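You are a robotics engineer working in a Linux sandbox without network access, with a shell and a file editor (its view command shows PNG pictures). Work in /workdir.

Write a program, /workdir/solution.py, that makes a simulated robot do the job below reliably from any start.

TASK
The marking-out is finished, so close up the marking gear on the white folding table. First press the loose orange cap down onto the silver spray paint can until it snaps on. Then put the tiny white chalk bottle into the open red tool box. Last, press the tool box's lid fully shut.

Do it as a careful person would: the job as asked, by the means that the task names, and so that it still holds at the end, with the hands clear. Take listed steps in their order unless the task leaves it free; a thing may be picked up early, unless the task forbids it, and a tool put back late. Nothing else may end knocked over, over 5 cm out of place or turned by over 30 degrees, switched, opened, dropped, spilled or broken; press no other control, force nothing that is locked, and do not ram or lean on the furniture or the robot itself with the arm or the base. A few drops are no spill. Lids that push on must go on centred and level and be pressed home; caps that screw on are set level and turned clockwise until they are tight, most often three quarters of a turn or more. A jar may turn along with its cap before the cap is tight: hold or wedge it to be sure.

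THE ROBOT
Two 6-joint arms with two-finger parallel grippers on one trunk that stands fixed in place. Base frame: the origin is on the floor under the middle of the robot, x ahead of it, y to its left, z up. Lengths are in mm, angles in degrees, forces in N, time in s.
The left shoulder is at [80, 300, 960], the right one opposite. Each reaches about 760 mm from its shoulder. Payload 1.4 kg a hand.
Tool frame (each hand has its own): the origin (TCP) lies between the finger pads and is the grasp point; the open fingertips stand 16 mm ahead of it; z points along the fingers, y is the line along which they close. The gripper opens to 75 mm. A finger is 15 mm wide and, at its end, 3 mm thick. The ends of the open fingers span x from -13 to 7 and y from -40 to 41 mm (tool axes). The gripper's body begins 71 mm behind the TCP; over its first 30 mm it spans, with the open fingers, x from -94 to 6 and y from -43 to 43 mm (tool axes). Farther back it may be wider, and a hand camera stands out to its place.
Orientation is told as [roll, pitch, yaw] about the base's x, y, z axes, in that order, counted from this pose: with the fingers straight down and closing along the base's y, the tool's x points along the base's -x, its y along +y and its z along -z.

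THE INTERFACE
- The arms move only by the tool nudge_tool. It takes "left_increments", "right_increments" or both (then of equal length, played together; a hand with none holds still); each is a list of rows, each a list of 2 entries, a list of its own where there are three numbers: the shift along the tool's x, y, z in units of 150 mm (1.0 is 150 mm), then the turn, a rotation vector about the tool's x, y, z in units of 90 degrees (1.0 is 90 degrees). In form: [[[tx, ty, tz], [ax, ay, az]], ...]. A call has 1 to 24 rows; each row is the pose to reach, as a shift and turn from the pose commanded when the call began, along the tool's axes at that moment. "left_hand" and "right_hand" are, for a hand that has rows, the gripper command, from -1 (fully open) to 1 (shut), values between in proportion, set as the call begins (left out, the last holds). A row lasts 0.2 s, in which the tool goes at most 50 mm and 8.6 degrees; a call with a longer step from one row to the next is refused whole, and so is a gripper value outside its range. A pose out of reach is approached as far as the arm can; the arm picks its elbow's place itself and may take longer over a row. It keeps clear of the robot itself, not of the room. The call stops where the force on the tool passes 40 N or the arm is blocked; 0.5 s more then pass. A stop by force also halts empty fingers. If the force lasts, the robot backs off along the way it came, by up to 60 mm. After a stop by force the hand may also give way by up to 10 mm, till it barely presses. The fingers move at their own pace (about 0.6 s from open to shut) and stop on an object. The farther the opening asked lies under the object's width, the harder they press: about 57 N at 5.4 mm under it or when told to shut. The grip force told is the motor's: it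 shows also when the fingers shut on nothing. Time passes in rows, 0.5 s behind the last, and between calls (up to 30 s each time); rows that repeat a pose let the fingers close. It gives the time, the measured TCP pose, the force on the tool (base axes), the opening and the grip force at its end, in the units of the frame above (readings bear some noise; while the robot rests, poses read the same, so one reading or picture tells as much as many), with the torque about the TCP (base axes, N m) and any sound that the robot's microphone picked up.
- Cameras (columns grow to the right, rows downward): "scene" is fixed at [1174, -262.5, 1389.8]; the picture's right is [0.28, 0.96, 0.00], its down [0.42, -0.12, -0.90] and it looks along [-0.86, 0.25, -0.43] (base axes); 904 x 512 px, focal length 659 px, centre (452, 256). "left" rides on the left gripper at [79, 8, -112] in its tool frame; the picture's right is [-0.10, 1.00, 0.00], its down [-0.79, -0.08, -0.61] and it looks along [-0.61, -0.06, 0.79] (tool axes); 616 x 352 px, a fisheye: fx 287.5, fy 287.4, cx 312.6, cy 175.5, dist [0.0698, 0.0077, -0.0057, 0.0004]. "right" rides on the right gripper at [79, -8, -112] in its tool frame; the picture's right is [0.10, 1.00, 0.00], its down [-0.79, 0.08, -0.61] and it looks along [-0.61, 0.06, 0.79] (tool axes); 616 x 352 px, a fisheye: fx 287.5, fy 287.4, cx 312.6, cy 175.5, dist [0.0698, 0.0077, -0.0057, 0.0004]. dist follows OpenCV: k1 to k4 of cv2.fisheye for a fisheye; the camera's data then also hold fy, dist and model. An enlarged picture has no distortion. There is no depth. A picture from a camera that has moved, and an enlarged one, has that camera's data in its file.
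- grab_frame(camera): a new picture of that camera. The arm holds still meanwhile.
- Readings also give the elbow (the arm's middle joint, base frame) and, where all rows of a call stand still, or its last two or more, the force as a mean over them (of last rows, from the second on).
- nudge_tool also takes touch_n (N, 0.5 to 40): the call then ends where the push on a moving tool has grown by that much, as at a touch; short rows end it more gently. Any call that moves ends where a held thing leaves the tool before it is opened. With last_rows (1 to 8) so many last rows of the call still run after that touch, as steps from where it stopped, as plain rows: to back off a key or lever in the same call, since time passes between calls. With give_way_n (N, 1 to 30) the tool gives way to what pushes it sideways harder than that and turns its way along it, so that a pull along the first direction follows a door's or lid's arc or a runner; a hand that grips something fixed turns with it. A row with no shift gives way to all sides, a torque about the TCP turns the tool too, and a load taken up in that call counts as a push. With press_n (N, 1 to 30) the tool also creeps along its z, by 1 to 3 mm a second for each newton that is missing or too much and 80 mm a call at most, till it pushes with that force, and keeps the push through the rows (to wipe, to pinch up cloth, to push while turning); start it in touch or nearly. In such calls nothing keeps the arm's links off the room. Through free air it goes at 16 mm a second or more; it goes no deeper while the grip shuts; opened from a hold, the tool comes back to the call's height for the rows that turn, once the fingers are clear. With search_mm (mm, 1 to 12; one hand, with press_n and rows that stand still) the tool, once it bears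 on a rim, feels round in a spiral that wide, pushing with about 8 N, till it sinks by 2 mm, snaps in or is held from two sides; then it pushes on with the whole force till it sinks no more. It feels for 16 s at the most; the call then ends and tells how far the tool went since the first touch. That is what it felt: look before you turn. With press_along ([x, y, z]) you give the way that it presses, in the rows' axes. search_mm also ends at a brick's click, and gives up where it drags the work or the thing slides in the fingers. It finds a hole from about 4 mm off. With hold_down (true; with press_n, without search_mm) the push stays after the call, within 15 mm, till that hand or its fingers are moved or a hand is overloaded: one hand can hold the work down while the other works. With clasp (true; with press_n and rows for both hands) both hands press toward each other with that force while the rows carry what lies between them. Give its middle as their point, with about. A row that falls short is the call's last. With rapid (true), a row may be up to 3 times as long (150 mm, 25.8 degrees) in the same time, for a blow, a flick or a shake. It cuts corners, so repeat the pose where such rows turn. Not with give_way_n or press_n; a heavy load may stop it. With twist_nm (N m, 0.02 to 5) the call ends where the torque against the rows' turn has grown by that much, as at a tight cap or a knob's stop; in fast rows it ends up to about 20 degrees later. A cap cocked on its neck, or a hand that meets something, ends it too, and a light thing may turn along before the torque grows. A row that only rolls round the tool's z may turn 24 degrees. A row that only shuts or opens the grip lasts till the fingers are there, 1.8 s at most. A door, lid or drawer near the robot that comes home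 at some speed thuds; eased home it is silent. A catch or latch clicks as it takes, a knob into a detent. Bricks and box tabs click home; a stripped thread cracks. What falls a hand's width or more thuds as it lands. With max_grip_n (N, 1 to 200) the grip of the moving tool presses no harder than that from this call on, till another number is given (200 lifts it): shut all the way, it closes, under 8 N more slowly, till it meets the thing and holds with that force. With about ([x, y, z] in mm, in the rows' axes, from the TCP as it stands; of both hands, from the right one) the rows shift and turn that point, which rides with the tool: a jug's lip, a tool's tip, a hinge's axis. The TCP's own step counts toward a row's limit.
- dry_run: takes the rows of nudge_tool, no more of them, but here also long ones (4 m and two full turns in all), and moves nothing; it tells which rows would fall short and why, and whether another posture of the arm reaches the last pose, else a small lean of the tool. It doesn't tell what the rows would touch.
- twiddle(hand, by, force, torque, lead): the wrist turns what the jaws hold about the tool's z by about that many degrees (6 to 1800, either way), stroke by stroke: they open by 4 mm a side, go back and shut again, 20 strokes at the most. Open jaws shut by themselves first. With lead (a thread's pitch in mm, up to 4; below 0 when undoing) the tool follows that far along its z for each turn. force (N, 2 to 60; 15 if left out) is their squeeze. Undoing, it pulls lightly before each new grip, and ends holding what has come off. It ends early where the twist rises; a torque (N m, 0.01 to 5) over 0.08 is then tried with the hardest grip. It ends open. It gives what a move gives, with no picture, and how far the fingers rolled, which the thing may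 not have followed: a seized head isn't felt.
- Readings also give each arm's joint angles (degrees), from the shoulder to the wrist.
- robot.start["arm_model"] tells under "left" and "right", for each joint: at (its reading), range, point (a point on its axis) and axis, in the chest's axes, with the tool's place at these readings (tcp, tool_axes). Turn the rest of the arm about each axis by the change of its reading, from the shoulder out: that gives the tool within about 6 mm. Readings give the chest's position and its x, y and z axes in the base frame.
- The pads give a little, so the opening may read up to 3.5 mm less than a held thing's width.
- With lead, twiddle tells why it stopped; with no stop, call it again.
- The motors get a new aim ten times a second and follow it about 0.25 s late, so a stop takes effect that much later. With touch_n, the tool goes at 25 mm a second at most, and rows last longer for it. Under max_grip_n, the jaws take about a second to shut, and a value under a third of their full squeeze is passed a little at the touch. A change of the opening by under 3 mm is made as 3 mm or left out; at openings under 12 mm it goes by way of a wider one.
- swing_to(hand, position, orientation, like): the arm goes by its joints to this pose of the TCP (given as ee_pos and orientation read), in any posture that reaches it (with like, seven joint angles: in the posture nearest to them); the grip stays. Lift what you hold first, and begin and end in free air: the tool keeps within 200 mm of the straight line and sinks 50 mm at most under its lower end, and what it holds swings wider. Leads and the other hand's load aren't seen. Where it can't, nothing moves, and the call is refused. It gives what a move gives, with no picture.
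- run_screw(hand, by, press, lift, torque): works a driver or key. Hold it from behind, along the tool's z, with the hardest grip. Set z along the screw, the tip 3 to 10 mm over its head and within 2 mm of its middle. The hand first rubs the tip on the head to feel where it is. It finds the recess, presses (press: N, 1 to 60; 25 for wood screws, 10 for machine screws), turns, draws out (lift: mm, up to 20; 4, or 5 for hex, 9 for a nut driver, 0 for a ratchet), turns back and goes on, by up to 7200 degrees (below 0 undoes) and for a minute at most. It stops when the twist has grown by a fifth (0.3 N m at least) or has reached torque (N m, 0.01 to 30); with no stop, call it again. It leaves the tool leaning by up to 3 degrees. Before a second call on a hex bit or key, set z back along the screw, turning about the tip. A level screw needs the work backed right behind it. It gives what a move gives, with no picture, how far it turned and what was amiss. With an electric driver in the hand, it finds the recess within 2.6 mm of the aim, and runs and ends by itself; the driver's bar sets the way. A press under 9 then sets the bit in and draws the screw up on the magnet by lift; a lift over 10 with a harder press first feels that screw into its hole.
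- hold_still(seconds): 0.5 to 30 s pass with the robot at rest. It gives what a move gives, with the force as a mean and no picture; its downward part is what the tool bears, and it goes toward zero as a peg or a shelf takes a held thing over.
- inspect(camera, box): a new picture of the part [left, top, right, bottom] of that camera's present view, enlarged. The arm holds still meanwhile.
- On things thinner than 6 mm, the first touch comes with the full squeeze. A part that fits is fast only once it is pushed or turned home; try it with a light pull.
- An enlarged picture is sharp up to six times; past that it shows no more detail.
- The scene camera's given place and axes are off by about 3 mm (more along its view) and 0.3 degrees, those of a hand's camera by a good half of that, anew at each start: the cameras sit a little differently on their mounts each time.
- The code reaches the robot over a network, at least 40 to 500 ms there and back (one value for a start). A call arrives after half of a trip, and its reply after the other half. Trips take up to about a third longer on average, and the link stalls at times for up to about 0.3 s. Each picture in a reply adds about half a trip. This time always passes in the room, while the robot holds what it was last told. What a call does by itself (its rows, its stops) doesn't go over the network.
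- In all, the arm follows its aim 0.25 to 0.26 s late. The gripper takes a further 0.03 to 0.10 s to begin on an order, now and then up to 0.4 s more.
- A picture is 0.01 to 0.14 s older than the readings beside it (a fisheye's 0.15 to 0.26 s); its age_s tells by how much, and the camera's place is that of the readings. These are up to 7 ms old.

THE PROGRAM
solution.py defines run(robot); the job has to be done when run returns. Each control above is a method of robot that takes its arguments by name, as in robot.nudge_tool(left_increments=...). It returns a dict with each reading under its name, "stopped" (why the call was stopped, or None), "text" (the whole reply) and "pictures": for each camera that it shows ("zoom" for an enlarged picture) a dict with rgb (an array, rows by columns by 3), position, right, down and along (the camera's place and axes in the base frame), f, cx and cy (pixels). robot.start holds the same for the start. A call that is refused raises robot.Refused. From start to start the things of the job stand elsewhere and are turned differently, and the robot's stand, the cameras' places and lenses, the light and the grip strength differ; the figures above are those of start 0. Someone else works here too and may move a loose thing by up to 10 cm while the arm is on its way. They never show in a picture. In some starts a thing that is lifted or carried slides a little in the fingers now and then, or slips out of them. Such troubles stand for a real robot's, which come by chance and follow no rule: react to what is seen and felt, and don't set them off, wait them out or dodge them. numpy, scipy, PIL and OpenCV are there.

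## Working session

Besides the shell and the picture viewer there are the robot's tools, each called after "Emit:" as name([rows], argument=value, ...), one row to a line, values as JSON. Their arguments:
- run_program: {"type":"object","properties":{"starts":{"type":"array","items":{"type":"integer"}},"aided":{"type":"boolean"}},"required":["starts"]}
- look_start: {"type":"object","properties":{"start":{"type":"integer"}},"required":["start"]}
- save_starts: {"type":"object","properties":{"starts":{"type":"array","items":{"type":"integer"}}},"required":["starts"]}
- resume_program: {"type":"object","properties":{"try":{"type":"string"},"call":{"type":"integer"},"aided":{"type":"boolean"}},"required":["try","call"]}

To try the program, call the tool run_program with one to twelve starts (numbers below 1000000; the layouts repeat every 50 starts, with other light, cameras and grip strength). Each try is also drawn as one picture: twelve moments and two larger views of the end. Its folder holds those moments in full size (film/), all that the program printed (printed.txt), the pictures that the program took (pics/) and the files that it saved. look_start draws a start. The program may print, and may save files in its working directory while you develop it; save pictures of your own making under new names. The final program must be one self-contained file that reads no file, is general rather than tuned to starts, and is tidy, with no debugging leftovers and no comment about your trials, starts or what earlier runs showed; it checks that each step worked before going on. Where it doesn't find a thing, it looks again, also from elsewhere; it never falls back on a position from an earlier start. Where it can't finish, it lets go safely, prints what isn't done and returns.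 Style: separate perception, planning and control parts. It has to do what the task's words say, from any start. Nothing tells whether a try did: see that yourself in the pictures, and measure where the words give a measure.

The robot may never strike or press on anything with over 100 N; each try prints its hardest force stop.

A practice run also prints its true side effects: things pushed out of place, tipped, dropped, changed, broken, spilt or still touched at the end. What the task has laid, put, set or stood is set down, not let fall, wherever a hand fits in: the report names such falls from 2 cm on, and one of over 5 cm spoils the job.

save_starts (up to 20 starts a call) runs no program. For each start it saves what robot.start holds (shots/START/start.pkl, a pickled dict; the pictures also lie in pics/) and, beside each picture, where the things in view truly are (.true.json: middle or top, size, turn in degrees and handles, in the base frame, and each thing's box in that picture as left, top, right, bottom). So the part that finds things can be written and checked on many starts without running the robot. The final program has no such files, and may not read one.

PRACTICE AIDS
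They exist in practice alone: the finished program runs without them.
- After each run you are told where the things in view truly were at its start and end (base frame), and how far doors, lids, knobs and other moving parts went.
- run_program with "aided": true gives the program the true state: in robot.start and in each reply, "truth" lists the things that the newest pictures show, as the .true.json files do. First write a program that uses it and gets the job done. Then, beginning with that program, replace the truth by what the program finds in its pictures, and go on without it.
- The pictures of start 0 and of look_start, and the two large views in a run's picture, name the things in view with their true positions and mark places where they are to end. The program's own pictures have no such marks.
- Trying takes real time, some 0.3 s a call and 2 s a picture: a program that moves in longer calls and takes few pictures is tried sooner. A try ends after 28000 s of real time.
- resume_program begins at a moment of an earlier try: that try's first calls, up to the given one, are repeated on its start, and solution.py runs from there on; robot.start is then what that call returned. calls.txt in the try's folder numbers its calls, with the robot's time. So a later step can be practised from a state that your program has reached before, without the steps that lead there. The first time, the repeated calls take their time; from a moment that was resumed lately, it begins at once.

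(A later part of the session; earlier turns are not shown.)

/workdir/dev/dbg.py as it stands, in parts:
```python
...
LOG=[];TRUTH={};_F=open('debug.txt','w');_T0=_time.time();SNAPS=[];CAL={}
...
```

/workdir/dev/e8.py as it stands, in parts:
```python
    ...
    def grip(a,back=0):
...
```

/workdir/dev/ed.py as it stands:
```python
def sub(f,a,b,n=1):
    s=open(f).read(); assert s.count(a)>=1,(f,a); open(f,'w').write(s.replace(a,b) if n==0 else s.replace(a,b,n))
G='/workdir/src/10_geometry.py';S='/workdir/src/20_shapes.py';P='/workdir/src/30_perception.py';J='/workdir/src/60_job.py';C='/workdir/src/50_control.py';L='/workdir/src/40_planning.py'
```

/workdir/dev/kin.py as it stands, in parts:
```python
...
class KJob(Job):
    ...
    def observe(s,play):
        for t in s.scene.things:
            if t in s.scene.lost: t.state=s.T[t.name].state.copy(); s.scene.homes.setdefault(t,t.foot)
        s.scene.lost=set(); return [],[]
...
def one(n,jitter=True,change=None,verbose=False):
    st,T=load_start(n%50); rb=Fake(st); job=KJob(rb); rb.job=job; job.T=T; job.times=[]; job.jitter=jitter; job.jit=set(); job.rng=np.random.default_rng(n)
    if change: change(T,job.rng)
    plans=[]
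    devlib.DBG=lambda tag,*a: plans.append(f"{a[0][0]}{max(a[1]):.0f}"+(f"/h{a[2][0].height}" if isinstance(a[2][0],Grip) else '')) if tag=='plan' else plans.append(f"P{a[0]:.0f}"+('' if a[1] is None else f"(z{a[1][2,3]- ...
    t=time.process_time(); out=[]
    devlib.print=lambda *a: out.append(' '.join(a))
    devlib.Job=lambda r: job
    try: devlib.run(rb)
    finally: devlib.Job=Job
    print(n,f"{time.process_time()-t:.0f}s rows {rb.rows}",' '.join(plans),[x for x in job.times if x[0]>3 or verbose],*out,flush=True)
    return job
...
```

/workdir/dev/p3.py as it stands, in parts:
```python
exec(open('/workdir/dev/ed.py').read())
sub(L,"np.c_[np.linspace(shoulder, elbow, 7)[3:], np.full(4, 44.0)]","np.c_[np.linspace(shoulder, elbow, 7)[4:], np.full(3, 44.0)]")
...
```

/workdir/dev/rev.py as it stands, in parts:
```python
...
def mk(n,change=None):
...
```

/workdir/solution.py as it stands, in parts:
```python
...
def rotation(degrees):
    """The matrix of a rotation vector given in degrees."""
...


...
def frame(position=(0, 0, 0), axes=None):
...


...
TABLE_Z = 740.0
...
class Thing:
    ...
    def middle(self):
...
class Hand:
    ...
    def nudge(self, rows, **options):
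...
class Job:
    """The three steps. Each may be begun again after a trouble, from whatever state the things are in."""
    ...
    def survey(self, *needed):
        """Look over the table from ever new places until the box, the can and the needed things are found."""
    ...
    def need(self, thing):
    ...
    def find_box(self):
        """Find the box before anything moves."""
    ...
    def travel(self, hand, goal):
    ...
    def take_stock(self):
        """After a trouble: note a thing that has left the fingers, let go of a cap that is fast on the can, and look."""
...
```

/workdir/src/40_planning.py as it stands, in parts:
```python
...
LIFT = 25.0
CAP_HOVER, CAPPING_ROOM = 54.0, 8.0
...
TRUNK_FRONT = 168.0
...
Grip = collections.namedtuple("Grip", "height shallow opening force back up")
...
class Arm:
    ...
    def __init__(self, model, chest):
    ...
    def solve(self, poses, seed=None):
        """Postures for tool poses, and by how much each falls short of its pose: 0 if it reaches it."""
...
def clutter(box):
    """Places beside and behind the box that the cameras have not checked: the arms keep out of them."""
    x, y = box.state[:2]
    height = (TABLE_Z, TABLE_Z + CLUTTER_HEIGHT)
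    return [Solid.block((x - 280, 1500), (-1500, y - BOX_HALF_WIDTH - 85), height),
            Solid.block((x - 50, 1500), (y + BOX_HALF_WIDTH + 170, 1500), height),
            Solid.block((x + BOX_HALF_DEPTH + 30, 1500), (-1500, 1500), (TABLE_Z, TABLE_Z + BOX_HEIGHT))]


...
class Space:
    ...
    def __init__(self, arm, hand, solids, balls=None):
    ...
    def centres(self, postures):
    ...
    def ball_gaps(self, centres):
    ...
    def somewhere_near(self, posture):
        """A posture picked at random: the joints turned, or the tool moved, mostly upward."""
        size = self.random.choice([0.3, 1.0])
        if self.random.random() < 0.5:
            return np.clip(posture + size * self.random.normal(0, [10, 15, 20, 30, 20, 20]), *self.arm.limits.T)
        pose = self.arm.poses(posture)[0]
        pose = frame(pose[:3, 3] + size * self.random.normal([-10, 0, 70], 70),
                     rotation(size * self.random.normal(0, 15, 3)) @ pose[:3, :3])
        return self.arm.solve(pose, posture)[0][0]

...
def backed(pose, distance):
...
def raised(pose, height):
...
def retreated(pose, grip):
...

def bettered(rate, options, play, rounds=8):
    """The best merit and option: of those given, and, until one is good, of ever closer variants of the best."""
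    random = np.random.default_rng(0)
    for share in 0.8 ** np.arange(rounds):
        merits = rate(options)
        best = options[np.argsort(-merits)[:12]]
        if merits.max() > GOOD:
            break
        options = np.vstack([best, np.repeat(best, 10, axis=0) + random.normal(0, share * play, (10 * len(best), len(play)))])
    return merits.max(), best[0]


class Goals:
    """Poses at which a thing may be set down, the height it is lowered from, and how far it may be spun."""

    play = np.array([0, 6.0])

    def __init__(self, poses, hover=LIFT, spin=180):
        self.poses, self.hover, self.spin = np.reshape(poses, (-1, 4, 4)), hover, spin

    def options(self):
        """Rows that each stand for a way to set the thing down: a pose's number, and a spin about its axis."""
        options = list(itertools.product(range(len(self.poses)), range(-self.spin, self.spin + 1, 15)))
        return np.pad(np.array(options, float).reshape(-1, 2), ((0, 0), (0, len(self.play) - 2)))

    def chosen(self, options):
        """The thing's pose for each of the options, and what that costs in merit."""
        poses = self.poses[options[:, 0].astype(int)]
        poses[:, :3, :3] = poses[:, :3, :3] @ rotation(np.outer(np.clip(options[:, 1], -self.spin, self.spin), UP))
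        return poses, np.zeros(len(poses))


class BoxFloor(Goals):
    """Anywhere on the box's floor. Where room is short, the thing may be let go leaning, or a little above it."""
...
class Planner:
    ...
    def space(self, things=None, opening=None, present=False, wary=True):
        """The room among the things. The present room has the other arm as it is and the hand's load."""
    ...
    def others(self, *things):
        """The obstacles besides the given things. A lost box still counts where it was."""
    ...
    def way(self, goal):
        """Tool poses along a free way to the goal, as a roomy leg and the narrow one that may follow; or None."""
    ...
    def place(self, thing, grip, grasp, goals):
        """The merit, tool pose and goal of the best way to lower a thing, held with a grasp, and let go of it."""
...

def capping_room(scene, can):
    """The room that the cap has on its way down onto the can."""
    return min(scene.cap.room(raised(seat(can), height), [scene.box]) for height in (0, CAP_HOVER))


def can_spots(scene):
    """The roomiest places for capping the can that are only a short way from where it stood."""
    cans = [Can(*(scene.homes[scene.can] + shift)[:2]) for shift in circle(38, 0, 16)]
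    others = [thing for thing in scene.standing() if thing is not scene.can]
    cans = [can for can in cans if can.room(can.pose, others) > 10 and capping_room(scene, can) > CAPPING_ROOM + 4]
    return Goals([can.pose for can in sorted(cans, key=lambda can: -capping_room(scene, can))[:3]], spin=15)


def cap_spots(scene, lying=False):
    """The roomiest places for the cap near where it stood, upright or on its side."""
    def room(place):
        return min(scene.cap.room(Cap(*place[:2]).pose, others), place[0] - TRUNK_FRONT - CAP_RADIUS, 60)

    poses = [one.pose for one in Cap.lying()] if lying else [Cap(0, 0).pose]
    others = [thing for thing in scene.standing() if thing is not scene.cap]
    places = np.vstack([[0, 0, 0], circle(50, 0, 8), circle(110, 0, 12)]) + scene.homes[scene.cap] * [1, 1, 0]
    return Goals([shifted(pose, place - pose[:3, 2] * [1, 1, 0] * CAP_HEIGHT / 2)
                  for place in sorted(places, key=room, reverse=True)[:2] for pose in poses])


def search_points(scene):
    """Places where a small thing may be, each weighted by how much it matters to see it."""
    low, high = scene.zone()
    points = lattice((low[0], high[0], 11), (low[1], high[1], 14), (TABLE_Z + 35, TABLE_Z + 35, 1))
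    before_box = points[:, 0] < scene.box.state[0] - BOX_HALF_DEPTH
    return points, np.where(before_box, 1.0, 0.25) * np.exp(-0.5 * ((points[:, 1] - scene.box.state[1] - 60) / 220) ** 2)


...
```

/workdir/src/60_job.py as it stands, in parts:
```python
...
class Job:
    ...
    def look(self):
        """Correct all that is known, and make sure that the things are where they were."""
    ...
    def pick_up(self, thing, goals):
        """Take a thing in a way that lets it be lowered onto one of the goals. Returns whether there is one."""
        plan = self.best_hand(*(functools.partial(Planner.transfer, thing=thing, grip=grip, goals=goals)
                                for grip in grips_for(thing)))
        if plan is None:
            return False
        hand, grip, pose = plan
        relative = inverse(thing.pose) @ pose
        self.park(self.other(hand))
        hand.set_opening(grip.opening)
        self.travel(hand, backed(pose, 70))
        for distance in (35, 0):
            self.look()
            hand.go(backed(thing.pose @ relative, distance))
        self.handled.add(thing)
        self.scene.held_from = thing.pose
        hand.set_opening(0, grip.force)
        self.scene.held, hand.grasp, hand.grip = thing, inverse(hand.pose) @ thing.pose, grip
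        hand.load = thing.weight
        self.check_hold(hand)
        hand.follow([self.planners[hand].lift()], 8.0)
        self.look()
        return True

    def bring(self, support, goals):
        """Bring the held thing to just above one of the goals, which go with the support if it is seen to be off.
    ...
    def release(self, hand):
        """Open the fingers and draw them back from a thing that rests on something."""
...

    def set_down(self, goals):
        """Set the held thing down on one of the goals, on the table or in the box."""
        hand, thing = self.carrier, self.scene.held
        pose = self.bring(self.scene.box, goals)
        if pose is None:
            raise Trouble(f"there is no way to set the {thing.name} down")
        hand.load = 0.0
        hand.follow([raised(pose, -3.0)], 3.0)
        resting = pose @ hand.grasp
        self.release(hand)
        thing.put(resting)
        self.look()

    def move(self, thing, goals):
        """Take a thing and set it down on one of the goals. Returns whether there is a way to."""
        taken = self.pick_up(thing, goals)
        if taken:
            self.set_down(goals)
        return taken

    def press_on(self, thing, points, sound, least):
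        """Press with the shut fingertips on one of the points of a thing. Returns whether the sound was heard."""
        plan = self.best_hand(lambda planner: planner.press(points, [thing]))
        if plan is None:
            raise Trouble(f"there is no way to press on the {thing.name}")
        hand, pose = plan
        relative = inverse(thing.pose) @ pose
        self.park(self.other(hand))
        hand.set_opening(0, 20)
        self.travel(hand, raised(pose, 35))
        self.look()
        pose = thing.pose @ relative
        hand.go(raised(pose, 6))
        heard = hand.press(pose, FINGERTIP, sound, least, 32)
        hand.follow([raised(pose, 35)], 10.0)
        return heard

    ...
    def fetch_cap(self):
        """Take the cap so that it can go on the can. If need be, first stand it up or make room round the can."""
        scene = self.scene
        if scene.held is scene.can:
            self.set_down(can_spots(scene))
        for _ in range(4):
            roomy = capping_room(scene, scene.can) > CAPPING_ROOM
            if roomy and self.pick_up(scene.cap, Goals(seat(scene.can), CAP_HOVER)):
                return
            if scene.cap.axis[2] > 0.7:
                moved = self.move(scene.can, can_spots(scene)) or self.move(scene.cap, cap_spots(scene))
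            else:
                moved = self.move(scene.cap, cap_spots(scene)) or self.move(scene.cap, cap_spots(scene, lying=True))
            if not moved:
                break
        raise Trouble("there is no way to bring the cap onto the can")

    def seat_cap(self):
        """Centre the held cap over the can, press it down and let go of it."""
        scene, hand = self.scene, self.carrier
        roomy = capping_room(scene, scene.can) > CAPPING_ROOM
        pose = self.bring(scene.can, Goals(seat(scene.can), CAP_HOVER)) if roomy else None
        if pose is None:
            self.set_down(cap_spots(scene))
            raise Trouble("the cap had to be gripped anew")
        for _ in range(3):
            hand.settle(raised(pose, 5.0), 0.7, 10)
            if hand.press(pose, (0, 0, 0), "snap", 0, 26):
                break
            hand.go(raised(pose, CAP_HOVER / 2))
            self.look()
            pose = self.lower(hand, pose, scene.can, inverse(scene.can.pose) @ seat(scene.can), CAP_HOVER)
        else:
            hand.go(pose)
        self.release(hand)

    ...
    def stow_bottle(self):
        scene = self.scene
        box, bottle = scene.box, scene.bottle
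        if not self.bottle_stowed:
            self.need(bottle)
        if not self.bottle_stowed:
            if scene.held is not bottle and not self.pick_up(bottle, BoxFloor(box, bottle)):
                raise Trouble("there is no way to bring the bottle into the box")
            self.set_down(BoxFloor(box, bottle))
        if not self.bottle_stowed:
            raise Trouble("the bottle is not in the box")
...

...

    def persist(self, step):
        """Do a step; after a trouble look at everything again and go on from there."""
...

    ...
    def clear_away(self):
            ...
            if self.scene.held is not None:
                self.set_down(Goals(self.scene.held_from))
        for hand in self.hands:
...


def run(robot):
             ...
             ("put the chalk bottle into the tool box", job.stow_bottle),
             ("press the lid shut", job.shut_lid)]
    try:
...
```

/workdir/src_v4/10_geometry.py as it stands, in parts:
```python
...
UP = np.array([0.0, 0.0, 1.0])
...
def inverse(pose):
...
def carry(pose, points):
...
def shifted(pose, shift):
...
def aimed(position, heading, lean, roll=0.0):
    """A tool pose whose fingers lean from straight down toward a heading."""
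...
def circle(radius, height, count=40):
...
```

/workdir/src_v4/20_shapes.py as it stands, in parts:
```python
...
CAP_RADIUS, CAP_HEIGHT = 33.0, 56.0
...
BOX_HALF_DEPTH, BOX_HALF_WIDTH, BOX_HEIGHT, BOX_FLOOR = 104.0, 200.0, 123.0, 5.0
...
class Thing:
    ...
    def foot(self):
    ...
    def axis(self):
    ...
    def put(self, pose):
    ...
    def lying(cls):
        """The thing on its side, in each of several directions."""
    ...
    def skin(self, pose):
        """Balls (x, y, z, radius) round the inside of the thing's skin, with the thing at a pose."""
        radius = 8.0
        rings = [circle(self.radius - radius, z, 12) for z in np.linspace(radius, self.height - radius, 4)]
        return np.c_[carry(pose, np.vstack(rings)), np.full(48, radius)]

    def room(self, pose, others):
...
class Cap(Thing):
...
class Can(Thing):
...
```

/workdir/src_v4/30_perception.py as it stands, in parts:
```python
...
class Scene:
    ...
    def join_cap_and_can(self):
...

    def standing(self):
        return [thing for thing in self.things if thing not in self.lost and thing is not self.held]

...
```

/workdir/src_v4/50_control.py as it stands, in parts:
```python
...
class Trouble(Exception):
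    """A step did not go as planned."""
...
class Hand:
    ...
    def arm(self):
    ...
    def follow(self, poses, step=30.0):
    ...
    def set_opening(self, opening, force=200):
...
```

```bash
cd /workdir && cat > dev/rev2.py <<'EOF'
import sys; sys.path.insert(0,'/workdir'); sys.path.insert(0,'/workdir/dev')
from rev import *
job=mk(9); sc=job.scene; sc.join_cap_and_can(); sc.can.state[:2]=[407,9]; b=sc.bottle
hand=job.hands[1]; pl=job.planners[hand]
print(hand.arm.limits.T, hand.arm.points, np.array(job.link.robot.start['arm_model']['right']['range']).T)
def show(g,lean,rounds=8):
    pose=b.pose@backed(aimed(g.height*UP,0,lean),g.shallow)
    goals=BoxFloor(sc.box,b)
    m,p,goal=pl.place(b,g,inverse(pose)@b.pose,goals)
    print(g.height,lean,round(m,1),goal[:3,3],goal[:3,2].round(2).tolist(),p[:3,3],p[:3,2].round(2).tolist())
    sp=pl.space(pl.others(b),g.opening)
    for q in (p,raised(p,goals.hover),retreated(p,g)):
        post,miss=hand.arm.solve(q); bg=sp.ball_gaps(sp.centres(post))[0]; o=np.argsort(bg)[:4]
        print('   ',post[0],miss,[(int(i),round(float(bg[i]),1),sp.centres(post)[0][i].round().tolist()) for i in o])
g=Grip(67,3,44,15,0,25)
for lean in (40,45,50,55): show(g,lean)
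EOF
OMP_NUM_THREADS=1 python dev/rev2.py
```

```text
[[-141.  -81.   24.  -81.   19. -111.]
 [ 166.  111.  168.   81.  161.  111.]] [[  59.8 -300.   919.2]
 [  79.8 -299.9  960.1]
 [ 116.6 -299.8 1221.5]
 [ 349.4 -298.9 1124.4]
 [ 388.  -298.8 1049.9]
 [ 348.1 -299.1 1015.1]] [[-148.  -88.    0.    2.  -88.    2. -118.]
 [ 173.  118.    0.  175.   88.  178.  118.]]
67 40 -228.9 [ 599.2 -156.7  758.8] [0.06, -0.08, 0.99] [ 602.9 -164.4  827.6] [0.14, 0.68, -0.72]
    [  5.7  66.4  41.2  56.5  48.6 -59.9] [0.] [(104, 2.7, [573.0, -300.0, 853.0]), (10, 3.5, [519.0, -255.0, 1065.0]), (46, 3.7, [628.0, -212.0, 872.0]), (80, 4.1, [563.0, -193.0, 878.0])]
    [  5.7  66.2  36.   61.9  48.6 -59.9] [0.] [(104, 2.7, [573.0, -300.0, 878.0]), (9, 5.9, [491.0, -257.0, 1091.0]), (105, 7.3, [558.0, -296.0, 880.0]), (10, 7.4, [518.0, -255.0, 1085.0])]
    [  5.7  66.2  36.   61.9  48.6 -59.9] [0.] [(104, 2.7, [573.0, -300.0, 878.0]), (9, 5.9, [491.0, -257.0, 1091.0]), (105, 7.3, [558.0, -296.0, 880.0]), (10, 7.4, [518.0, -255.0, 1085.0])]
67 45 9.0 [ 651.4 -163.7  767. ] [-0.07, -0.05, 1.0] [ 645.6 -169.1  835.7] [0.37, 0.66, -0.65]
    [  4.9  60.8  54.5  31.5  50.9 -46.9] [0.] [(94, 5.0, [579.0, -284.0, 1007.0]), (104, 5.2, [588.0, -298.0, 848.0]), (46, 5.4, [655.0, -222.0, 880.0]), (40, 6.0, [658.0, -214.0, 872.0])]
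    [  4.9  59.4  51.4  36.   50.9 -46.9] [0.] [(94, 5.0, [579.0, -284.0, 1032.0]), (104, 5.2, [588.0, -298.0, 873.0]), (10, 7.4, [505.0, -261.0, 1083.0]), (105, 12.5, [574.0, -290.0, 873.0])]
    [  4.9  59.4  51.4  36.   50.9 -46.9] [0.] [(94, 5.0, [579.0, -284.0, 1032.0]), (104, 5.2, [588.0, -298.0, 873.0]), (10, 7.4, [505.0, -261.0, 1083.0]), (105, 12.5, [574.0, -290.0, 873.0])]
67 50 7.1 [ 621.8 -160.   758.9] [0.04, 0.05, 1.0] [ 623.8 -159.   827.8] [0.19, 0.7, -0.68]
    [  5.5  68.9  37.6  52.9  46.9 -59.3] [0.] [(9, 5.4, [498.0, -258.0, 1066.0]), (10, 5.9, [524.0, -255.0, 1058.0]), (104, 7.3, [593.0, -296.0, 846.0]), (87, 7.6, [637.0, -215.0, 891.0])]
    [  5.5  68.9  32.   58.5  46.9 -59.3] [0.] [(9, 5.8, [496.0, -258.0, 1083.0]), (104, 7.3, [593.0, -296.0, 871.0]), (94, 9.3, [593.0, -280.0, 1030.0]), (10, 9.8, [522.0, -255.0, 1078.0])]
    [  5.5  68.9  32.   58.5  46.9 -59.3] [0.] [(9, 5.8, [496.0, -258.0, 1083.0]), (104, 7.3, [593.0, -296.0, 871.0]), (94, 9.3, [593.0, -280.0, 1030.0]), (10, 9.8, [522.0, -255.0, 1078.0])]
67 55 10.0 [ 635.4 -161.   757.9] [0.01, 0.08, 1.0] [ 635.2 -157.9  826.6] [0.3, 0.71, -0.63]
    [  5.3  62.3  53.5  34.2  47.1 -51.2] [0.] [(10, 3.5, [509.0, -258.0, 1054.0]), (88, 3.6, [614.0, -208.0, 887.0]), (87, 4.1, [639.0, -218.0, 887.0]), (89, 5.3, [589.0, -198.0, 886.0])]
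    [  5.3  60.8  50.7  38.5  47.1 -51.2] [0.] [(10, 3.8, [507.0, -258.0, 1075.0]), (94, 6.4, [581.0, -283.0, 1020.0]), (9, 10.2, [482.0, -261.0, 1085.0]), (104, 11.6, [590.0, -291.0, 861.0])]
    [  5.3  60.8  50.7  38.5  47.1 -51.2] [0.] [(10, 3.8, [507.0, -258.0, 1075.0]), (94, 6.4, [581.0, -283.0, 1020.0]), (9, 10.2, [482.0, -261.0, 1085.0]), (104, 11.6, [590.0, -291.0, 861.0])]
```

```bash
cd /workdir && python - <<'EOF'
exec(open('/workdir/dev/ed.py').read())
sub(L,"y - BOX_HALF_WIDTH - 85","y - BOX_HALF_WIDTH - 95")
sub(L,"def bettered(rate, options, play, rounds=8):","def bettered(rate, options, play, rounds=12):")
sub(L,"size = self.random.choice([0.3, 1.0])","size = self.random.choice([0.1, 0.3, 1.0])")
EOF
cat > dev/rev3.py <<'EOF'
import sys; sys.path.insert(0,'/workdir'); sys.path.insert(0,'/workdir/dev')
from kin import *
def ch(T,rng):
    T['tool box'].state[:3]+=rng.uniform(-1,1,3)*[10,10,5]
    T['bottle'].state[:2]+=rng.uniform(-1,1,2)*10
for n in map(int,sys.argv[1:]): one(n,change=ch)
EOF
(OMP_NUM_THREADS=1 timeout 550 python dev/rev3.py 9 59 109 159 209 259 > /tmp/a.txt 2>&1 &) ; OMP_NUM_THREADS=1 timeout 550 python dev/rev3.py 309 359 409 52 102 152 202; sleep 5; cat /tmp/a.txt
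```

```text
309 110s rows 1083 l-200/h135 r-200/h135 l36/h38 r35/h38 P35(z0,t0) l-200/h135 r-200/h135 l36/h38 r35/h38 P36(z0,t0) l-200/h135 r-200/h135 l36/h38 r35/h38 P36(z0,t0) l-200/h135 r-200/h135 l36/h38 r35/h38 P36(z0,t0) l-200/h135 r-200/h135 l36/h38 r35/h38 P36(z0,t0) l-200/h135 r-200/h135 l36/h38 r35/h38 P36(z0,t0) l-200/h135 r-200/h135 l36/h38 r35/h38 P36(z0,t0) l-200/h135 r-200/h135 l36/h38 r35/h38 P36(z0,t0) l-200/h135 r-200/h135 l36/h38 r35/h38 P36(z0,t0) l-200/h135 r-200/h135 l36/h38 r35/h38 P36(z0,t0) l-200/h135 r-200/h135 l36/h38 r35/h38 P36(z0,t0) l-200/h135 r-200/h135 l36/h38 r35/h38 P36(z0,t0) l-200/h135 r-200/h135 l36/h38 r35/h38 P36(z0,t0) l-200/h135 r-200/h135 l36/h38 r35/h38 P36(z0,t0) l-200/h135 r-200/h135 l36/h38 r35/h38 P36(z0,t0) l-200/h135 r-200/h135 l36/h38 r35/h38 P36(z0,t0) l-200/h135 r-200/h135 l36/h38 r35/h38 P36(z0,t0) l-200/h135 r-200/h135 l36/h38 r35/h38 P36(z0,t0) l-200/h135 r-200/h135 l36/h38 r35/h38 P36(z0,t0) l-200/h135 r-200/h135 l36/h38 r35/h38 P36(z0,t0) l-200/h135 r-200/h135 l36/h38 r35/h38 P36(z0,t0) l-200/h135 r-200/h135 l36/h38 r35/h38 P36(z0,t0) l-200/h135 r-200/h135 l36/h38 r35/h38 P36(z0,t0) l-200/h135 r-200/h135 l36/h38 r35/h38 P36(z0,t0) [] cap_can: there is no way to bring the cap onto the can cap_can: there is no way to bring the cap onto the can cap_can: there is no way to bring the cap onto the can cap_can: there is no way to bring the cap onto the can cap_can: there is no way to bring the cap onto the can cap_can: there is no way to bring the cap onto the can Stopped: it went wrong too often. Not done: press the cap onto the can; put the chalk bottle into the tool box; press the lid shut.
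359 42s rows 405 l29/h135 r27/h135 P30(z0,t0) l30/h38 r14/h38 P30(z166,t0) l-200/h42 r-200/h42 l-200/h67 r14/h67 P13(z21,t6) l-887 r-870 l-256 r12 l26 r30 [(3.6, 45, 'r', [607, -154, 853]), (9.2, 47, 'r', [403, -58, 957])]
409 32s rows 392 l29/h135 r26/h135 P31(z0,t0) l30/h38 r14/h38 P30(z166,t0) l-200/h42 r1/h42 l-200/h67 r19/h67 P19(z19,t5) l-888 r-837 l-256 r7 l25 r31 []
52 58s rows 580 l-200/h135 r-200/h135 l14/h38 r12/h38 P24(z0,t0) l10/h135 r18/h135 P26(z0,t0) l29/h38 r-200/h38 P29(z166,t0) l-200/h42 r-200/h42 l16/h67 r2/h67 P15(z18,t8) l-786 r-810 l-244 r25 l32 r33 [(3.7, 31, 'l', [262, 159, 803]), (4.2, 30, 'l', [320, -110, 832]), (21.4, 44, 'l', [608, -58, 847])]
102 103s rows 1316 l-200/h135 r-200/h135 l14/h38 r12/h38 P22(z0,t0) l-200/h135 r-200/h135 l33/h38 r34/h38 P34(z0,t0) l-200/h135 r-200/h135 l33/h38 r34/h38 P34(z0,t0) l-200/h135 r-200/h135 l33/h38 r34/h38 P34(z0,t0) l-200/h135 r-200/h135 l33/h38 r34/h38 P34(z0,t0) l-200/h135 r-200/h135 l33/h38 r34/h38 P34(z0,t0) l-200/h135 r-200/h135 l33/h38 r34/h38 P34(z0,t0) l-200/h135 r-200/h135 l33/h38 r34/h38 P34(z0,t0) l-200/h135 r-200/h135 l33/h38 r34/h38 P34(z0,t0) l-200/h135 r-200/h135 l33/h38 r34/h38 P34(z0,t0) l-200/h135 r-200/h135 l33/h38 r34/h38 P34(z0,t0) l-200/h135 r-200/h135 l33/h38 r34/h38 P34(z0,t0) l-200/h135 r-200/h135 l33/h38 r34/h38 P34(z0,t0) l-200/h135 r-200/h135 l33/h38 r34/h38 P34(z0,t0) l-200/h135 r-200/h135 l33/h38 r34/h38 P34(z0,t0) l-200/h135 r-200/h135 l33/h38 r34/h38 P34(z0,t0) l-200/h135 r-200/h135 l33/h38 r34/h38 P34(z0,t0) l-200/h135 r-200/h135 l33/h38 r34/h38 P34(z0,t0) l-200/h135 r-200/h135 l33/h38 r34/h38 P34(z0,t0) l-200/h135 r-200/h135 l33/h38 r34/h38 P34(z0,t0) l-200/h135 r-200/h135 l33/h38 r34/h38 P34(z0,t0) l-200/h135 r-200/h135 l33/h38 r34/h38 P34(z0,t0) l-200/h135 r-200/h135 l33/h38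 r34/h38 P34(z0,t0) l-200/h135 r-200/h135 l33/h38 r34/h38 P34(z0,t0) [(4.1, 34, 'l', [264, 159, 801])] cap_can: there is no way to bring the cap onto the can cap_can: there is no way to bring the cap onto the can cap_can: there is no way to bring the cap onto the can cap_can: there is no way to bring the cap onto the can cap_can: there is no way to bring the cap onto the can cap_can: there is no way to bring the cap onto the can Stopped: it went wrong too often. Not done: press the cap onto the can; put the chalk bottle into the tool box; press the lid shut.
152 71s rows 547 l-200/h135 r-200/h135 l14/h38 r12/h38 P25(z0,t0) l17/h135 r11/h135 P24(z0,t0) l29/h38 r-200/h38 P29(z166,t0) l-200/h42 r-200/h42 l11/h67 r11/h67 P7(z30,t17) P2(z29,t12) l-819 r-758 l5 r23 l32 r34 [(14.0, 23, 'r', [325, -127, 832]), (20.5, 0, 'r', [606, -144, 859]), (12.1, 12, 'r', [200, -140, 1010])] stow_bottle: the right hand has no free way
202 60s rows 1325 l-200/h135 r-200/h135 l14/h38 r12/h38 P24(z0,t0) l-200/h135 r-200/h135 l33/h38 r34/h38 P34(z0,t0) l-200/h135 r-200/h135 l33/h38 r34/h38 P34(z0,t0) l-200/h135 r-200/h135 l33/h38 r34/h38 P34(z0,t0) l-200/h135 r-200/h135 l33/h38 r34/h38 P34(z0,t0) l-200/h135 r-200/h135 l33/h38 r34/h38 P34(z0,t0) l-200/h135 r-200/h135 l33/h38 r34/h38 P34(z0,t0) l-200/h135 r-200/h135 l33/h38 r34/h38 P34(z0,t0) l-200/h135 r-200/h135 l33/h38 r34/h38 P34(z0,t0) l-200/h135 r-200/h135 l33/h38 r34/h38 P34(z0,t0) l-200/h135 r-200/h135 l33/h38 r34/h38 P34(z0,t0) l-200/h135 r-200/h135 l33/h38 r34/h38 P34(z0,t0) l-200/h135 r-200/h135 l33/h38 r34/h38 P34(z0,t0) l-200/h135 r-200/h135 l33/h38 r34/h38 P34(z0,t0) l-200/h135 r-200/h135 l33/h38 r34/h38 P34(z0,t0) l-200/h135 r-200/h135 l33/h38 r34/h38 P34(z0,t0) l-200/h135 r-200/h135 l33/h38 r34/h38 P34(z0,t0) l-200/h135 r-200/h135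 l33/h38 r34/h38 P34(z0,t0) l-200/h135 r-200/h135 l33/h38 r34/h38 P34(z0,t0) l-200/h135 r-200/h135 l33/h38 r34/h38 P34(z0,t0) l-200/h135 r-200/h135 l33/h38 r34/h38 P34(z0,t0) l-200/h135 r-200/h135 l33/h38 r34/h38 P34(z0,t0) l-200/h135 r-200/h135 l33/h38 r34/h38 P34(z0,t0) l-200/h135 r-200/h135 l33/h38 r34/h38 P34(z0,t0) [] cap_can: there is no way to bring the cap onto the can cap_can: there is no way to bring the cap onto the can cap_can: there is no way to bring the cap onto the can cap_can: there is no way to bring the cap onto the can cap_can: there is no way to bring the cap onto the can cap_can: there is no way to bring the cap onto the can Stopped: it went wrong too often. Not done: press the cap onto the can; put the chalk bottle into the tool box; press the lid shut.
9 53s rows 405 l30/h135 r29/h135 P31(z0,t0) l30/h38 r18/h38 P28(z166,t0) l-200/h42 r-200/h42 l-200/h67 r10/h67 P9(z25,t4) l-887 r-882 l-259 r15 l25 r29 [(14.8, 41, 'r', [619, -167, 856]), (19.5, 44, 'r', [413, -73, 957])]
59 30s rows 434 l29/h135 r27/h135 P30(z0,t0) l30/h38 r28/h38 P29(z166,t0) l-200/h42 r-200/h42 l-200/h67 r18/h67 P17(z20,t4) l-888 r-854 l16 r-265 l25 r30 []
109 67s rows 405 l29/h135 r27/h135 P31(z0,t0) l30/h38 r28/h38 P28(z166,t0) l-200/h42 r-200/h42 l-200/h67 r10/h67 P8(z22,t3) l-886 r-882 l7 r16 l26 r29 [(24.4, 36, 'r', [631, -152, 853]), (19.7, 49, 'r', [407, -69, 957])]
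159 30s rows 399 l30/h135 r28/h135 P31(z0,t0) l30/h38 r14/h38 P30(z166,t0) l-200/h42 r-200/h42 l-200/h67 r14/h67 P12(z21,t4) l-887 r-872 l-256 r12 l25 r30 []
209 57s rows 412 l28/h135 r26/h135 P31(z0,t0) l30/h38 r18/h38 P28(z166,t0) l-200/h42 r-200/h42 l-200/h67 r8/h67 P7(z28,t13) l-886 r-878 l-256 r16 l26 r30 [(16.0, 50, 'r', [661, -153, 860]), (14.1, 38, 'r', [402, -71, 957])]
259 46s rows 402 l29/h135 r28/h135 P31(z0,t0) l30/h38 r28/h38 P29(z166,t0) l-200/h42 r-200/h42 l-200/h67 r11/h67 P10(z23,t1) l-887 r-881 l7 r15 l26 r30 [(13.7, 46, 'r', [634, -171, 858]), (14.9, 34, 'r', [408, -70, 957])]
```

```bash
cd /workdir && python - <<'EOF'
exec(open('/workdir/dev/ed.py').read())
s=open(L).read()
a=s.index('def can_spots(scene):'); b=s.index('def cap_spots(')
s=s[:a]+'''def can_spots(scene):
    """The roomiest places for capping the can, among those nearest to where it stood."""
    others = [thing for thing in scene.standing() if thing is not scene.can]
    for distance in (38, 75, 110):
        cans = [Can(*(scene.homes[scene.can] + shift)[:2]) for shift in circle(distance, 0, 16)]
        cans = [can for can in cans if free_room(can, others) > 10 and capping_room(scene, can) > CAPPING_ROOM + 4]
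        if cans:
            break
    return Goals([can.pose for can in sorted(cans, key=lambda can: -capping_room(scene, can))[:3]], spin=0)


'''+s[b:]
s=s.replace('''    def room(place):
        return min(scene.cap.room(Cap(*place[:2]).pose, others), place[0] - TRUNK_FRONT - CAP_RADIUS, 60)

''','')
s=s.replace('''    return Goals([shifted(pose, place - pose[:3, 2] * [1, 1, 0] * CAP_HEIGHT / 2)
                  for place in sorted(places, key=room, reverse=True)[:2] for pose in poses])''','''    places = sorted(places, key=lambda place: -min(free_room(Cap(*place[:2]), others), 60))
    return Goals([shifted(pose, place - pose[:3, 2] * [1, 1, 0] * CAP_HEIGHT / 2)
                  for place in places[:2] for pose in poses])''')
s=s.replace('''def capping_room(scene, can):''','''def free_room(thing, others):
    """The room that an upright thing has from the others and from the robot's trunk."""
    return min(thing.room(thing.pose, others), thing.foot[0] - TRUNK_FRONT - thing.radius)


def capping_room(scene, can):''')
open(L,'w').write(s)
sub(J,'''    def persist(self, step):''','''    def return_can(self):
        """If the can had to be taken far from its place to be capped, put it back."""
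        scene = self.scene
        can, home = scene.can, scene.homes[scene.can]
        if self.can_away:
            goals = Goals([Can(*(home + shift)[:2]).pose for shift in [0 * UP, *circle(25, 0, 6)]], spin=0)
            if scene.held is not can and not self.pick_up(can, goals):
                raise Trouble("there is no way to bring the can back")
            self.set_down(goals)

    def persist(self, step):''')
EOF
grep -n "homes" src/*.py; cat dev/mkres.sh
```

```text
src/30_perception.py:369:        self.homes = {}
src/30_perception.py:401:            self.homes.setdefault(thing, thing.foot)
src/40_planning.py:568:        cans = [Can(*(scene.homes[scene.can] + shift)[:2]) for shift in circle(distance, 0, 16)]
src/40_planning.py:579:    places = np.vstack([[0, 0, 0], circle(50, 0, 8), circle(110, 0, 12)]) + scene.homes[scene.cap] * [1, 1, 0]
src/60_job.py:368:        can, home = scene.can, scene.homes[scene.can]
#!/bin/sh
cd /workdir && (cat src/[1-6]*.py dev/dbg.py dev/res.py; echo "RESUME=('$1',$2)"; cat $3) > solution.py && python -m py_compile solution.py
```

```bash
cd /workdir && python - <<'EOF'
exec(open('/workdir/dev/ed.py').read())
sub(P,"            self.homes.setdefault(thing, thing.foot)\n","")
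sub(P,'''    def standing(self):''','''    def take(self, thing):
        self.held, self.held_from = thing, thing.pose
        self.homes.setdefault(thing.name, thing.foot)

    def home(self, thing):
        """Where a thing stood before the robot first took it."""
        return self.homes.get(thing.name, thing.foot)

    def standing(self):''')
sub(L,"scene.homes[scene.can]","scene.home(scene.can)")
sub(L,"scene.homes[scene.cap]","scene.home(scene.cap)")
sub(L,'''def cap_spots(''','''def home_spots(scene, thing):
    """Places at and close round where a thing stood."""
    places = np.vstack([[0, 0, 0], circle(20, 0, 6)]) + scene.home(thing)
    return Goals([type(thing)(*place[:2]).pose for place in places], spin=0)


def cap_spots(''')
sub(J,'''        self.scene.held_from = thing.pose
        hand.set_opening(0, grip.force)
        self.scene.held, hand.grasp, hand.grip = thing, inverse(hand.pose) @ thing.pose, grip
        hand.load = thing.weight
''','''        hand.set_opening(0, grip.force)
        self.scene.take(thing)
        hand.grasp, hand.grip, hand.load = inverse(hand.pose) @ thing.pose, grip, thing.weight
''')
s=open(J).read()
a=s.index('    def return_can(self):'); b=s.index('    def persist(')
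s=s[:a]+'''    def return_can(self):
        """If the can had to be taken far from its place to be capped, put it back."""
        scene, can = self.scene, self.scene.can
        if scene.held is can:
            self.set_down(home_spots(scene, can))
        elif np.linalg.norm(can.foot - scene.home(can)) > 44 and not self.move(can, home_spots(scene, can)):
            raise Trouble("there is no way to bring the can back")

'''+s[b:]
s=s.replace('''             ("press the lid shut", job.shut_lid)]''','''             ("press the lid shut", job.shut_lid),
             ("leave the can in its place", job.return_can)]''')
open(J,'w').write(s)
sub('/workdir/dev/kin.py',"; s.scene.homes.setdefault(t,t.foot)","")
sub('/workdir/dev/kin.py',"' '.join(plans),","' '.join(plans)[:330],")
sub('/workdir/dev/kin.py',"*out,flush","*dict.fromkeys(out),flush")
EOF
(OMP_NUM_THREADS=1 timeout 550 python dev/rev3.py 309 202 > /tmp/a.txt 2>&1 &) ; OMP_NUM_THREADS=1 timeout 550 python dev/rev3.py 102 252; sleep 15; cat /tmp/a.txt; cat dev/res.py
```

```text
102 168s rows 98 l16/h135 r14/h135 P17(z0,t0) P19(z0,t0) [(12.6, 0, 'l', [334, 157, 897]), (14.9, 0, 'l', [340, 230, 1010]), (15.1, 0, 'l', [340, 230, 1010]), (23.2, 0, 'l', [340, 230, 1010]), (26.0, 0, 'l', [340, 230, 1010]), (25.5, 0, 'l', [340, 230, 1010]), (19.2, 0, 'l', [336, 45, 897]), (24.9, 0, 'l', [260, 325, 1065])] cap_can: the left hand has no free way Stopped: it went wrong too often. Not done: press the cap onto the can; put the chalk bottle into the tool box; press the lid shut; leave the can in its place.
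252 60s rows 603 l7/h135 r2/h135 P5(z0,t0) l14/h38 r20/h38 P20(z166,t0) l-200/h42 r-200/h42 l14/h67 r-200/h67 P19(z10,t3) l-754 r-816 l20 r25 l32 r32 l38/h135 r38/h135 P38(z0,t0) [(18.0, 52, 'l', [327, -123, 832]), (12.0, 54, 'l', [601, -63, 844])]
309 31s rows 290 l20/h135 r19/h135 P33(z0,t0) l31/h38 r9/h38 P30(z166,t0) l-200/h42 r-200/h42 l2/h67 r-200/h67 P-233(z17,t0) P-233(z17,t0) P-244(z26,t88) P-244(z26,t88) P-244(z26,t88) P-244(z26,t88) P22(z0,t0) [] stow_bottle: there is no way to set the bottle down Stopped: it went wrong too often. Not done: put the chalk bottle into the tool box; press the lid shut; leave the can in its place.
202 50s rows 602 l-3/h135 r0/h135 P7(z0,t0) l24/h38 r-200/h38 P29(z166,t0) l-200/h42 r-200/h42 l13/h67 r-200/h67 P19(z10,t1) l-745 r-809 l21 r25 l32 r33 l38/h135 r37/h135 P37(z0,t0) [(8.3, 27, 'l', [328, -132, 832]), (15.9, 51, 'l', [587, -65, 842])]
def resumed(robot,run,n):
    import pickle
    d='/workdir/runs/'+run; st,log=pickle.load(open(d+'/log.pkl','rb')); SN=pickle.load(open(d+'/snaps.pkl','rb')); CAL=pickle.load(open(d+'/cal.pkl','rb'))
    class R:
        start=st; Refused=robot.Refused
        def __getattr__(s,k): return getattr(robot,k)
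    job=Job(R()); sc=job.scene
    for _,_,r in [(0,0,st)]+log[:n]:
        for t in r.get('truth',[]) or []: TRUTH[t['name']]=t
        job.link.sounds+=str(r.get('heard') or '')
    for i,tag,name,state,views in SN:
        if i<=n and tag!='held':
            t=[t for t in sc.things if t.name==name][0]; t.state=state.copy(); sc.lost.discard(t)
    k=max(i for i in CAL if i<=n and len(CAL[i][0])==3)
    for c,e in zip([job.fixed]+[h.calibration for h in job.hands],CAL[k][0]): c.errors=e; c.doubt=c.drift*4
    if 'CappedCan' in CAL[k][1]: sc.join_cap_and_can()
    job.link.call('hold_still',seconds=0.5)
    for h in job.hands:
        h.command=h.stated_pose
        h.nudge([h.STILL])
    return job
def lidang(T):
    b=T['tool box']; R=rotation([0,0,b['yaw']+90]); v=R.T@(np.array(T['tool box lid']['centre'])-b['centre'])+[0,0,61]-HINGE
    return np.degrees(np.arctan2(v[2],-v[0]))-21.6
def _run(robot):
    experiment(resumed(robot,*RESUME))
```

```bash
cd /workdir && python - <<'EOF'
exec(open('/workdir/dev/ed.py').read())
# skin from the hull
sub(S,'''        radius = 8.0
        rings = [circle(self.radius - radius, z, 12) for z in np.linspace(radius, self.height - radius, 4)]
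        return np.c_[carry(pose, np.vstack(rings)), np.full(48, radius)]
''','''        radius, corners = 8.0, self.hulls[0][1].corners
        heights = np.unique(corners[:, 2])
        widths = [corners[corners[:, 2] == z, 0].max() for z in heights]
        rings = [circle(max(np.interp(z, heights, widths) - radius, 0), z, 12)
                 for z in np.linspace(radius, self.height - radius, 3 + int(self.height / 50))]
        return np.c_[carry(pose, np.vstack(rings)), np.full(12 * len(rings), radius)]
''')
sub(L,'''    """Poses at which a thing may be set down, the height it is lowered from, and how far it may be spun."""''',
'''    """Poses at which a thing may be set down, the height it is lowered from, and how far it may be spun.

    Those in which it stands upright are preferred by the given merit.
    """''')
sub(L,'''    def __init__(self, poses, hover=LIFT, spin=180):
        self.poses, self.hover, self.spin = np.reshape(poses, (-1, 4, 4)), hover, spin
''','''    def __init__(self, poses, hover=LIFT, spin=180, upright=0):
        self.poses, self.hover, self.spin, self.upright = np.reshape(poses, (-1, 4, 4)), hover, spin, upright
''')
sub(L,"        return poses, np.zeros(len(poses))\n","        return poses, self.upright * (1 - poses[:, 2, 2])\n")
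s=open(L).read()
a=s.index('def cap_spots('); b=s.index('def search_points(')
s=s[:a]+'''def table_spots(scene, thing):
    """The roomiest places for the cap or the bottle near where it stood: upright, or else on its side."""
    kind, others = type(thing), [other for other in scene.standing() if other is not thing]
    places = np.vstack([[0, 0, 0], circle(50, 0, 8), circle(110, 0, 12)]) + scene.home(thing) * [1, 1, 0]
    places = sorted(places, key=lambda place: -min(free_room(kind(*place[:2]), others), 75))
    poses = [one.pose for one in [kind(0, 0), *kind.lying()]]
    return Goals([shifted(pose, place - pose[:3, 2] * [1, 1, 0] * thing.height / 2)
                  for place in places[:2] for pose in poses], upright=50)


'''+s[b:]
open(L,'w').write(s)

s=open(J).read()
a=s.index('    def set_down(self, goals):'); b=s.index('    def press_on(')
s=s[:a]+'''    def set_down(self, goals):
        """Set the held thing down on one of the goals, on the table or in the box. Returns whether there is a way."""
        hand, thing = self.carrier, self.scene.held
        pose = self.bring(self.scene.box, goals)
        if pose is None:
            return False
        hand.load = 0.0
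        hand.follow([raised(pose, -3.0)], 3.0)
        resting = pose @ hand.grasp
        self.release(hand)
        thing.put(resting)
        self.look()
        return True

    def set_aside(self):
        """Set the held thing down where it can be taken anew, and begin the step again."""
        scene, thing = self.scene, self.scene.held
        if thing is scene.can or not self.set_down(table_spots(scene, thing)):
            self.set_down(Goals(scene.held_from, spin=0))
        raise Trouble(f"the {thing.name} could not be brought to its place as it was held")

    def move(self, thing, goals):
        """Take a thing, unless it is held, and set it down on one of the goals. Returns whether there is a way."""
        taken = thing is self.scene.held or self.pick_up(thing, goals)
        if taken and not self.set_down(goals):
            self.set_aside()
        return taken

'''+s[b:]
open(J,'w').write(s)
sub(J,'''            self.set_down(can_spots(scene))
        for _ in range(4):''','''            self.move(scene.can, can_spots(scene))
        for _ in range(3):''')
sub(J,'''            if scene.cap.axis[2] > 0.7:
                moved = self.move(scene.can, can_spots(scene)) or self.move(scene.cap, cap_spots(scene))
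            else:
                moved = self.move(scene.cap, cap_spots(scene)) or self.move(scene.cap, cap_spots(scene, lying=True))
            if not moved:
                break
''','''            made_room = scene.cap.axis[2] > 0.7 and self.move(scene.can, can_spots(scene))
            if not made_room and not self.move(scene.cap, table_spots(scene, scene.cap)):
                break
''')
sub(J,'''            self.set_down(cap_spots(scene))
            raise Trouble("the cap had to be gripped anew")
''','''            self.set_aside()
''')
sub(J,'''        if not self.bottle_stowed:
            if scene.held is not bottle and not self.pick_up(bottle, BoxFloor(box, bottle)):
                raise Trouble("there is no way to bring the bottle into the box")
            self.set_down(BoxFloor(box, bottle))
''','''        if not self.bottle_stowed and not self.move(bottle, BoxFloor(box, bottle)):
            if not (self.move(bottle, table_spots(scene, bottle)) and self.move(bottle, BoxFloor(box, bottle))):
                raise Trouble("there is no way to bring the bottle into the box")
''')
sub(J,'''        if scene.held is can:
            self.set_down(home_spots(scene, can))
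        elif np.linalg.norm(can.foot - scene.home(can)) > 44 and not self.move(can, home_spots(scene, can)):
''','''        away = scene.held is can or np.linalg.norm(can.foot - scene.home(can)) > 44
        if away and not self.move(can, home_spots(scene, can)):
''')
sub(J,"self.set_down(Goals(self.scene.held_from))","self.set_down(Goals(self.scene.held_from, spin=0))")
EOF
(OMP_NUM_THREADS=1 timeout 550 python dev/rev3.py 309 202 > /tmp/a.txt 2>&1 &) ; OMP_NUM_THREADS=1 timeout 550 python dev/rev3.py 102 252; sleep 25; cat /tmp/a.txt
```

```text
102 48s rows 224 l16/h135 r14/h135 P17(z0,t0) l30/h38 r21/h38 P27(z166,t0) l-200/h42 r-200/h42 l-200/h67 r-200/h67 l-200/h42 r-200/h42 l-200/h67 r-200/h67 l-200/h42 r-200/h42 l-200/h67 r-200/h67 l-200/h42 r-200/h42 l-200/h67 r-200/h67 l-200/h42 r-200/h42 l-200/h67 r-200/h67 l-200/h42 r-200/h42 l-200/h67 r-200/h67 l-200/h42 r-200/h42 l-200/h67 r- [(9.6, 8, 'l', [334, 157, 897])] stow_bottle: there is no way to bring the bottle into the box Stopped: it went wrong too often. Not done: put the chalk bottle into the tool box; press the lid shut; leave the can in its place.
252 52s rows 606 l7/h135 r2/h135 P5(z0,t0) l14/h38 r20/h38 P20(z166,t0) l-200/h42 r-200/h42 l14/h67 r-200/h67 P19(z10,t3) l-754 r-816 l20 r25 l32 r32 l38/h135 r38/h135 P38(z0,t0) [(14.2, 52, 'l', [327, -123, 832]), (9.0, 54, 'l', [601, -63, 844])]
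309 80s rows 560 l20/h135 r19/h135 P33(z0,t0) l31/h38 r9/h38 P30(z166,t0) l-200/h42 r-200/h42 l2/h67 r-200/h67 P-233(z17,t0) P34(z0,t0) l-200/h42 r-200/h42 l4/h67 r-200/h67 P3(z34,t7) l-883 r-886 l-262 r15 l27 r30 l38/h135 r38/h135 P38(z0,t0) [(4.3, 45, 'l', [633, 74, 867])] stow_bottle: the bottle could not be brought to its place as it was held
```

```bash
cd /workdir && cat > dev/drop.py <<'EOF'

def _run(robot):
    job=Job(robot); sc=job.scene; job.find_box(); job.survey(sc.cap)
    rng=np.random.default_rng(int(abs(robot.start['left_ee_pos'][0]*10)))
    for k in range(5):
        try:
            job.need(sc.cap)
            if not job.pick_up(sc.cap,table_spots(sc,sc.cap)): print('no pick'); break
            hand=job.carrier
            spot=table_spots(sc,sc.cap).poses[0][:3,3]
            for _ in range(20):
                p=hand.pose; goal=frame([spot[0]+20,spot[1],TABLE_Z+rng.uniform(90,260)],rotation(rng.normal(0,14,3))@p[:3,:3])
                if job.planners[hand].way(goal) is not None: break
            job.travel(hand,goal)
            v=hand.pose[:3,:3].T@(rng.normal(0,8,3)+[0,0,8])
            hand.nudge([[(v*i/150).tolist(),[0,0,0]] for i in (1,2,3)],**{hand.side+'_hand':-1.0}); hand.command=hand.stated_pose
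            sc.held=hand.grasp=None; sc.lost.add(sc.cap)
            job.need(sc.cap)
            t=TRUTH['marking paint cap']
            print(k,'h',round(goal[2,3]-740),'at',goal[:2,3].round(),'true',t['centre'],t.get('tilt'),t['yaw'],'seen',sc.cap.middle.round(),sc.cap.axis.round(2),'call',len(LOG))
        except Trouble as e:
            print(k,e); job.take_stock()
EOF
cat src/[1-6]*.py dev/dbg.py dev/drop.py > solution.py && python -m py_compile solution.py
```

```text
(no output)
```

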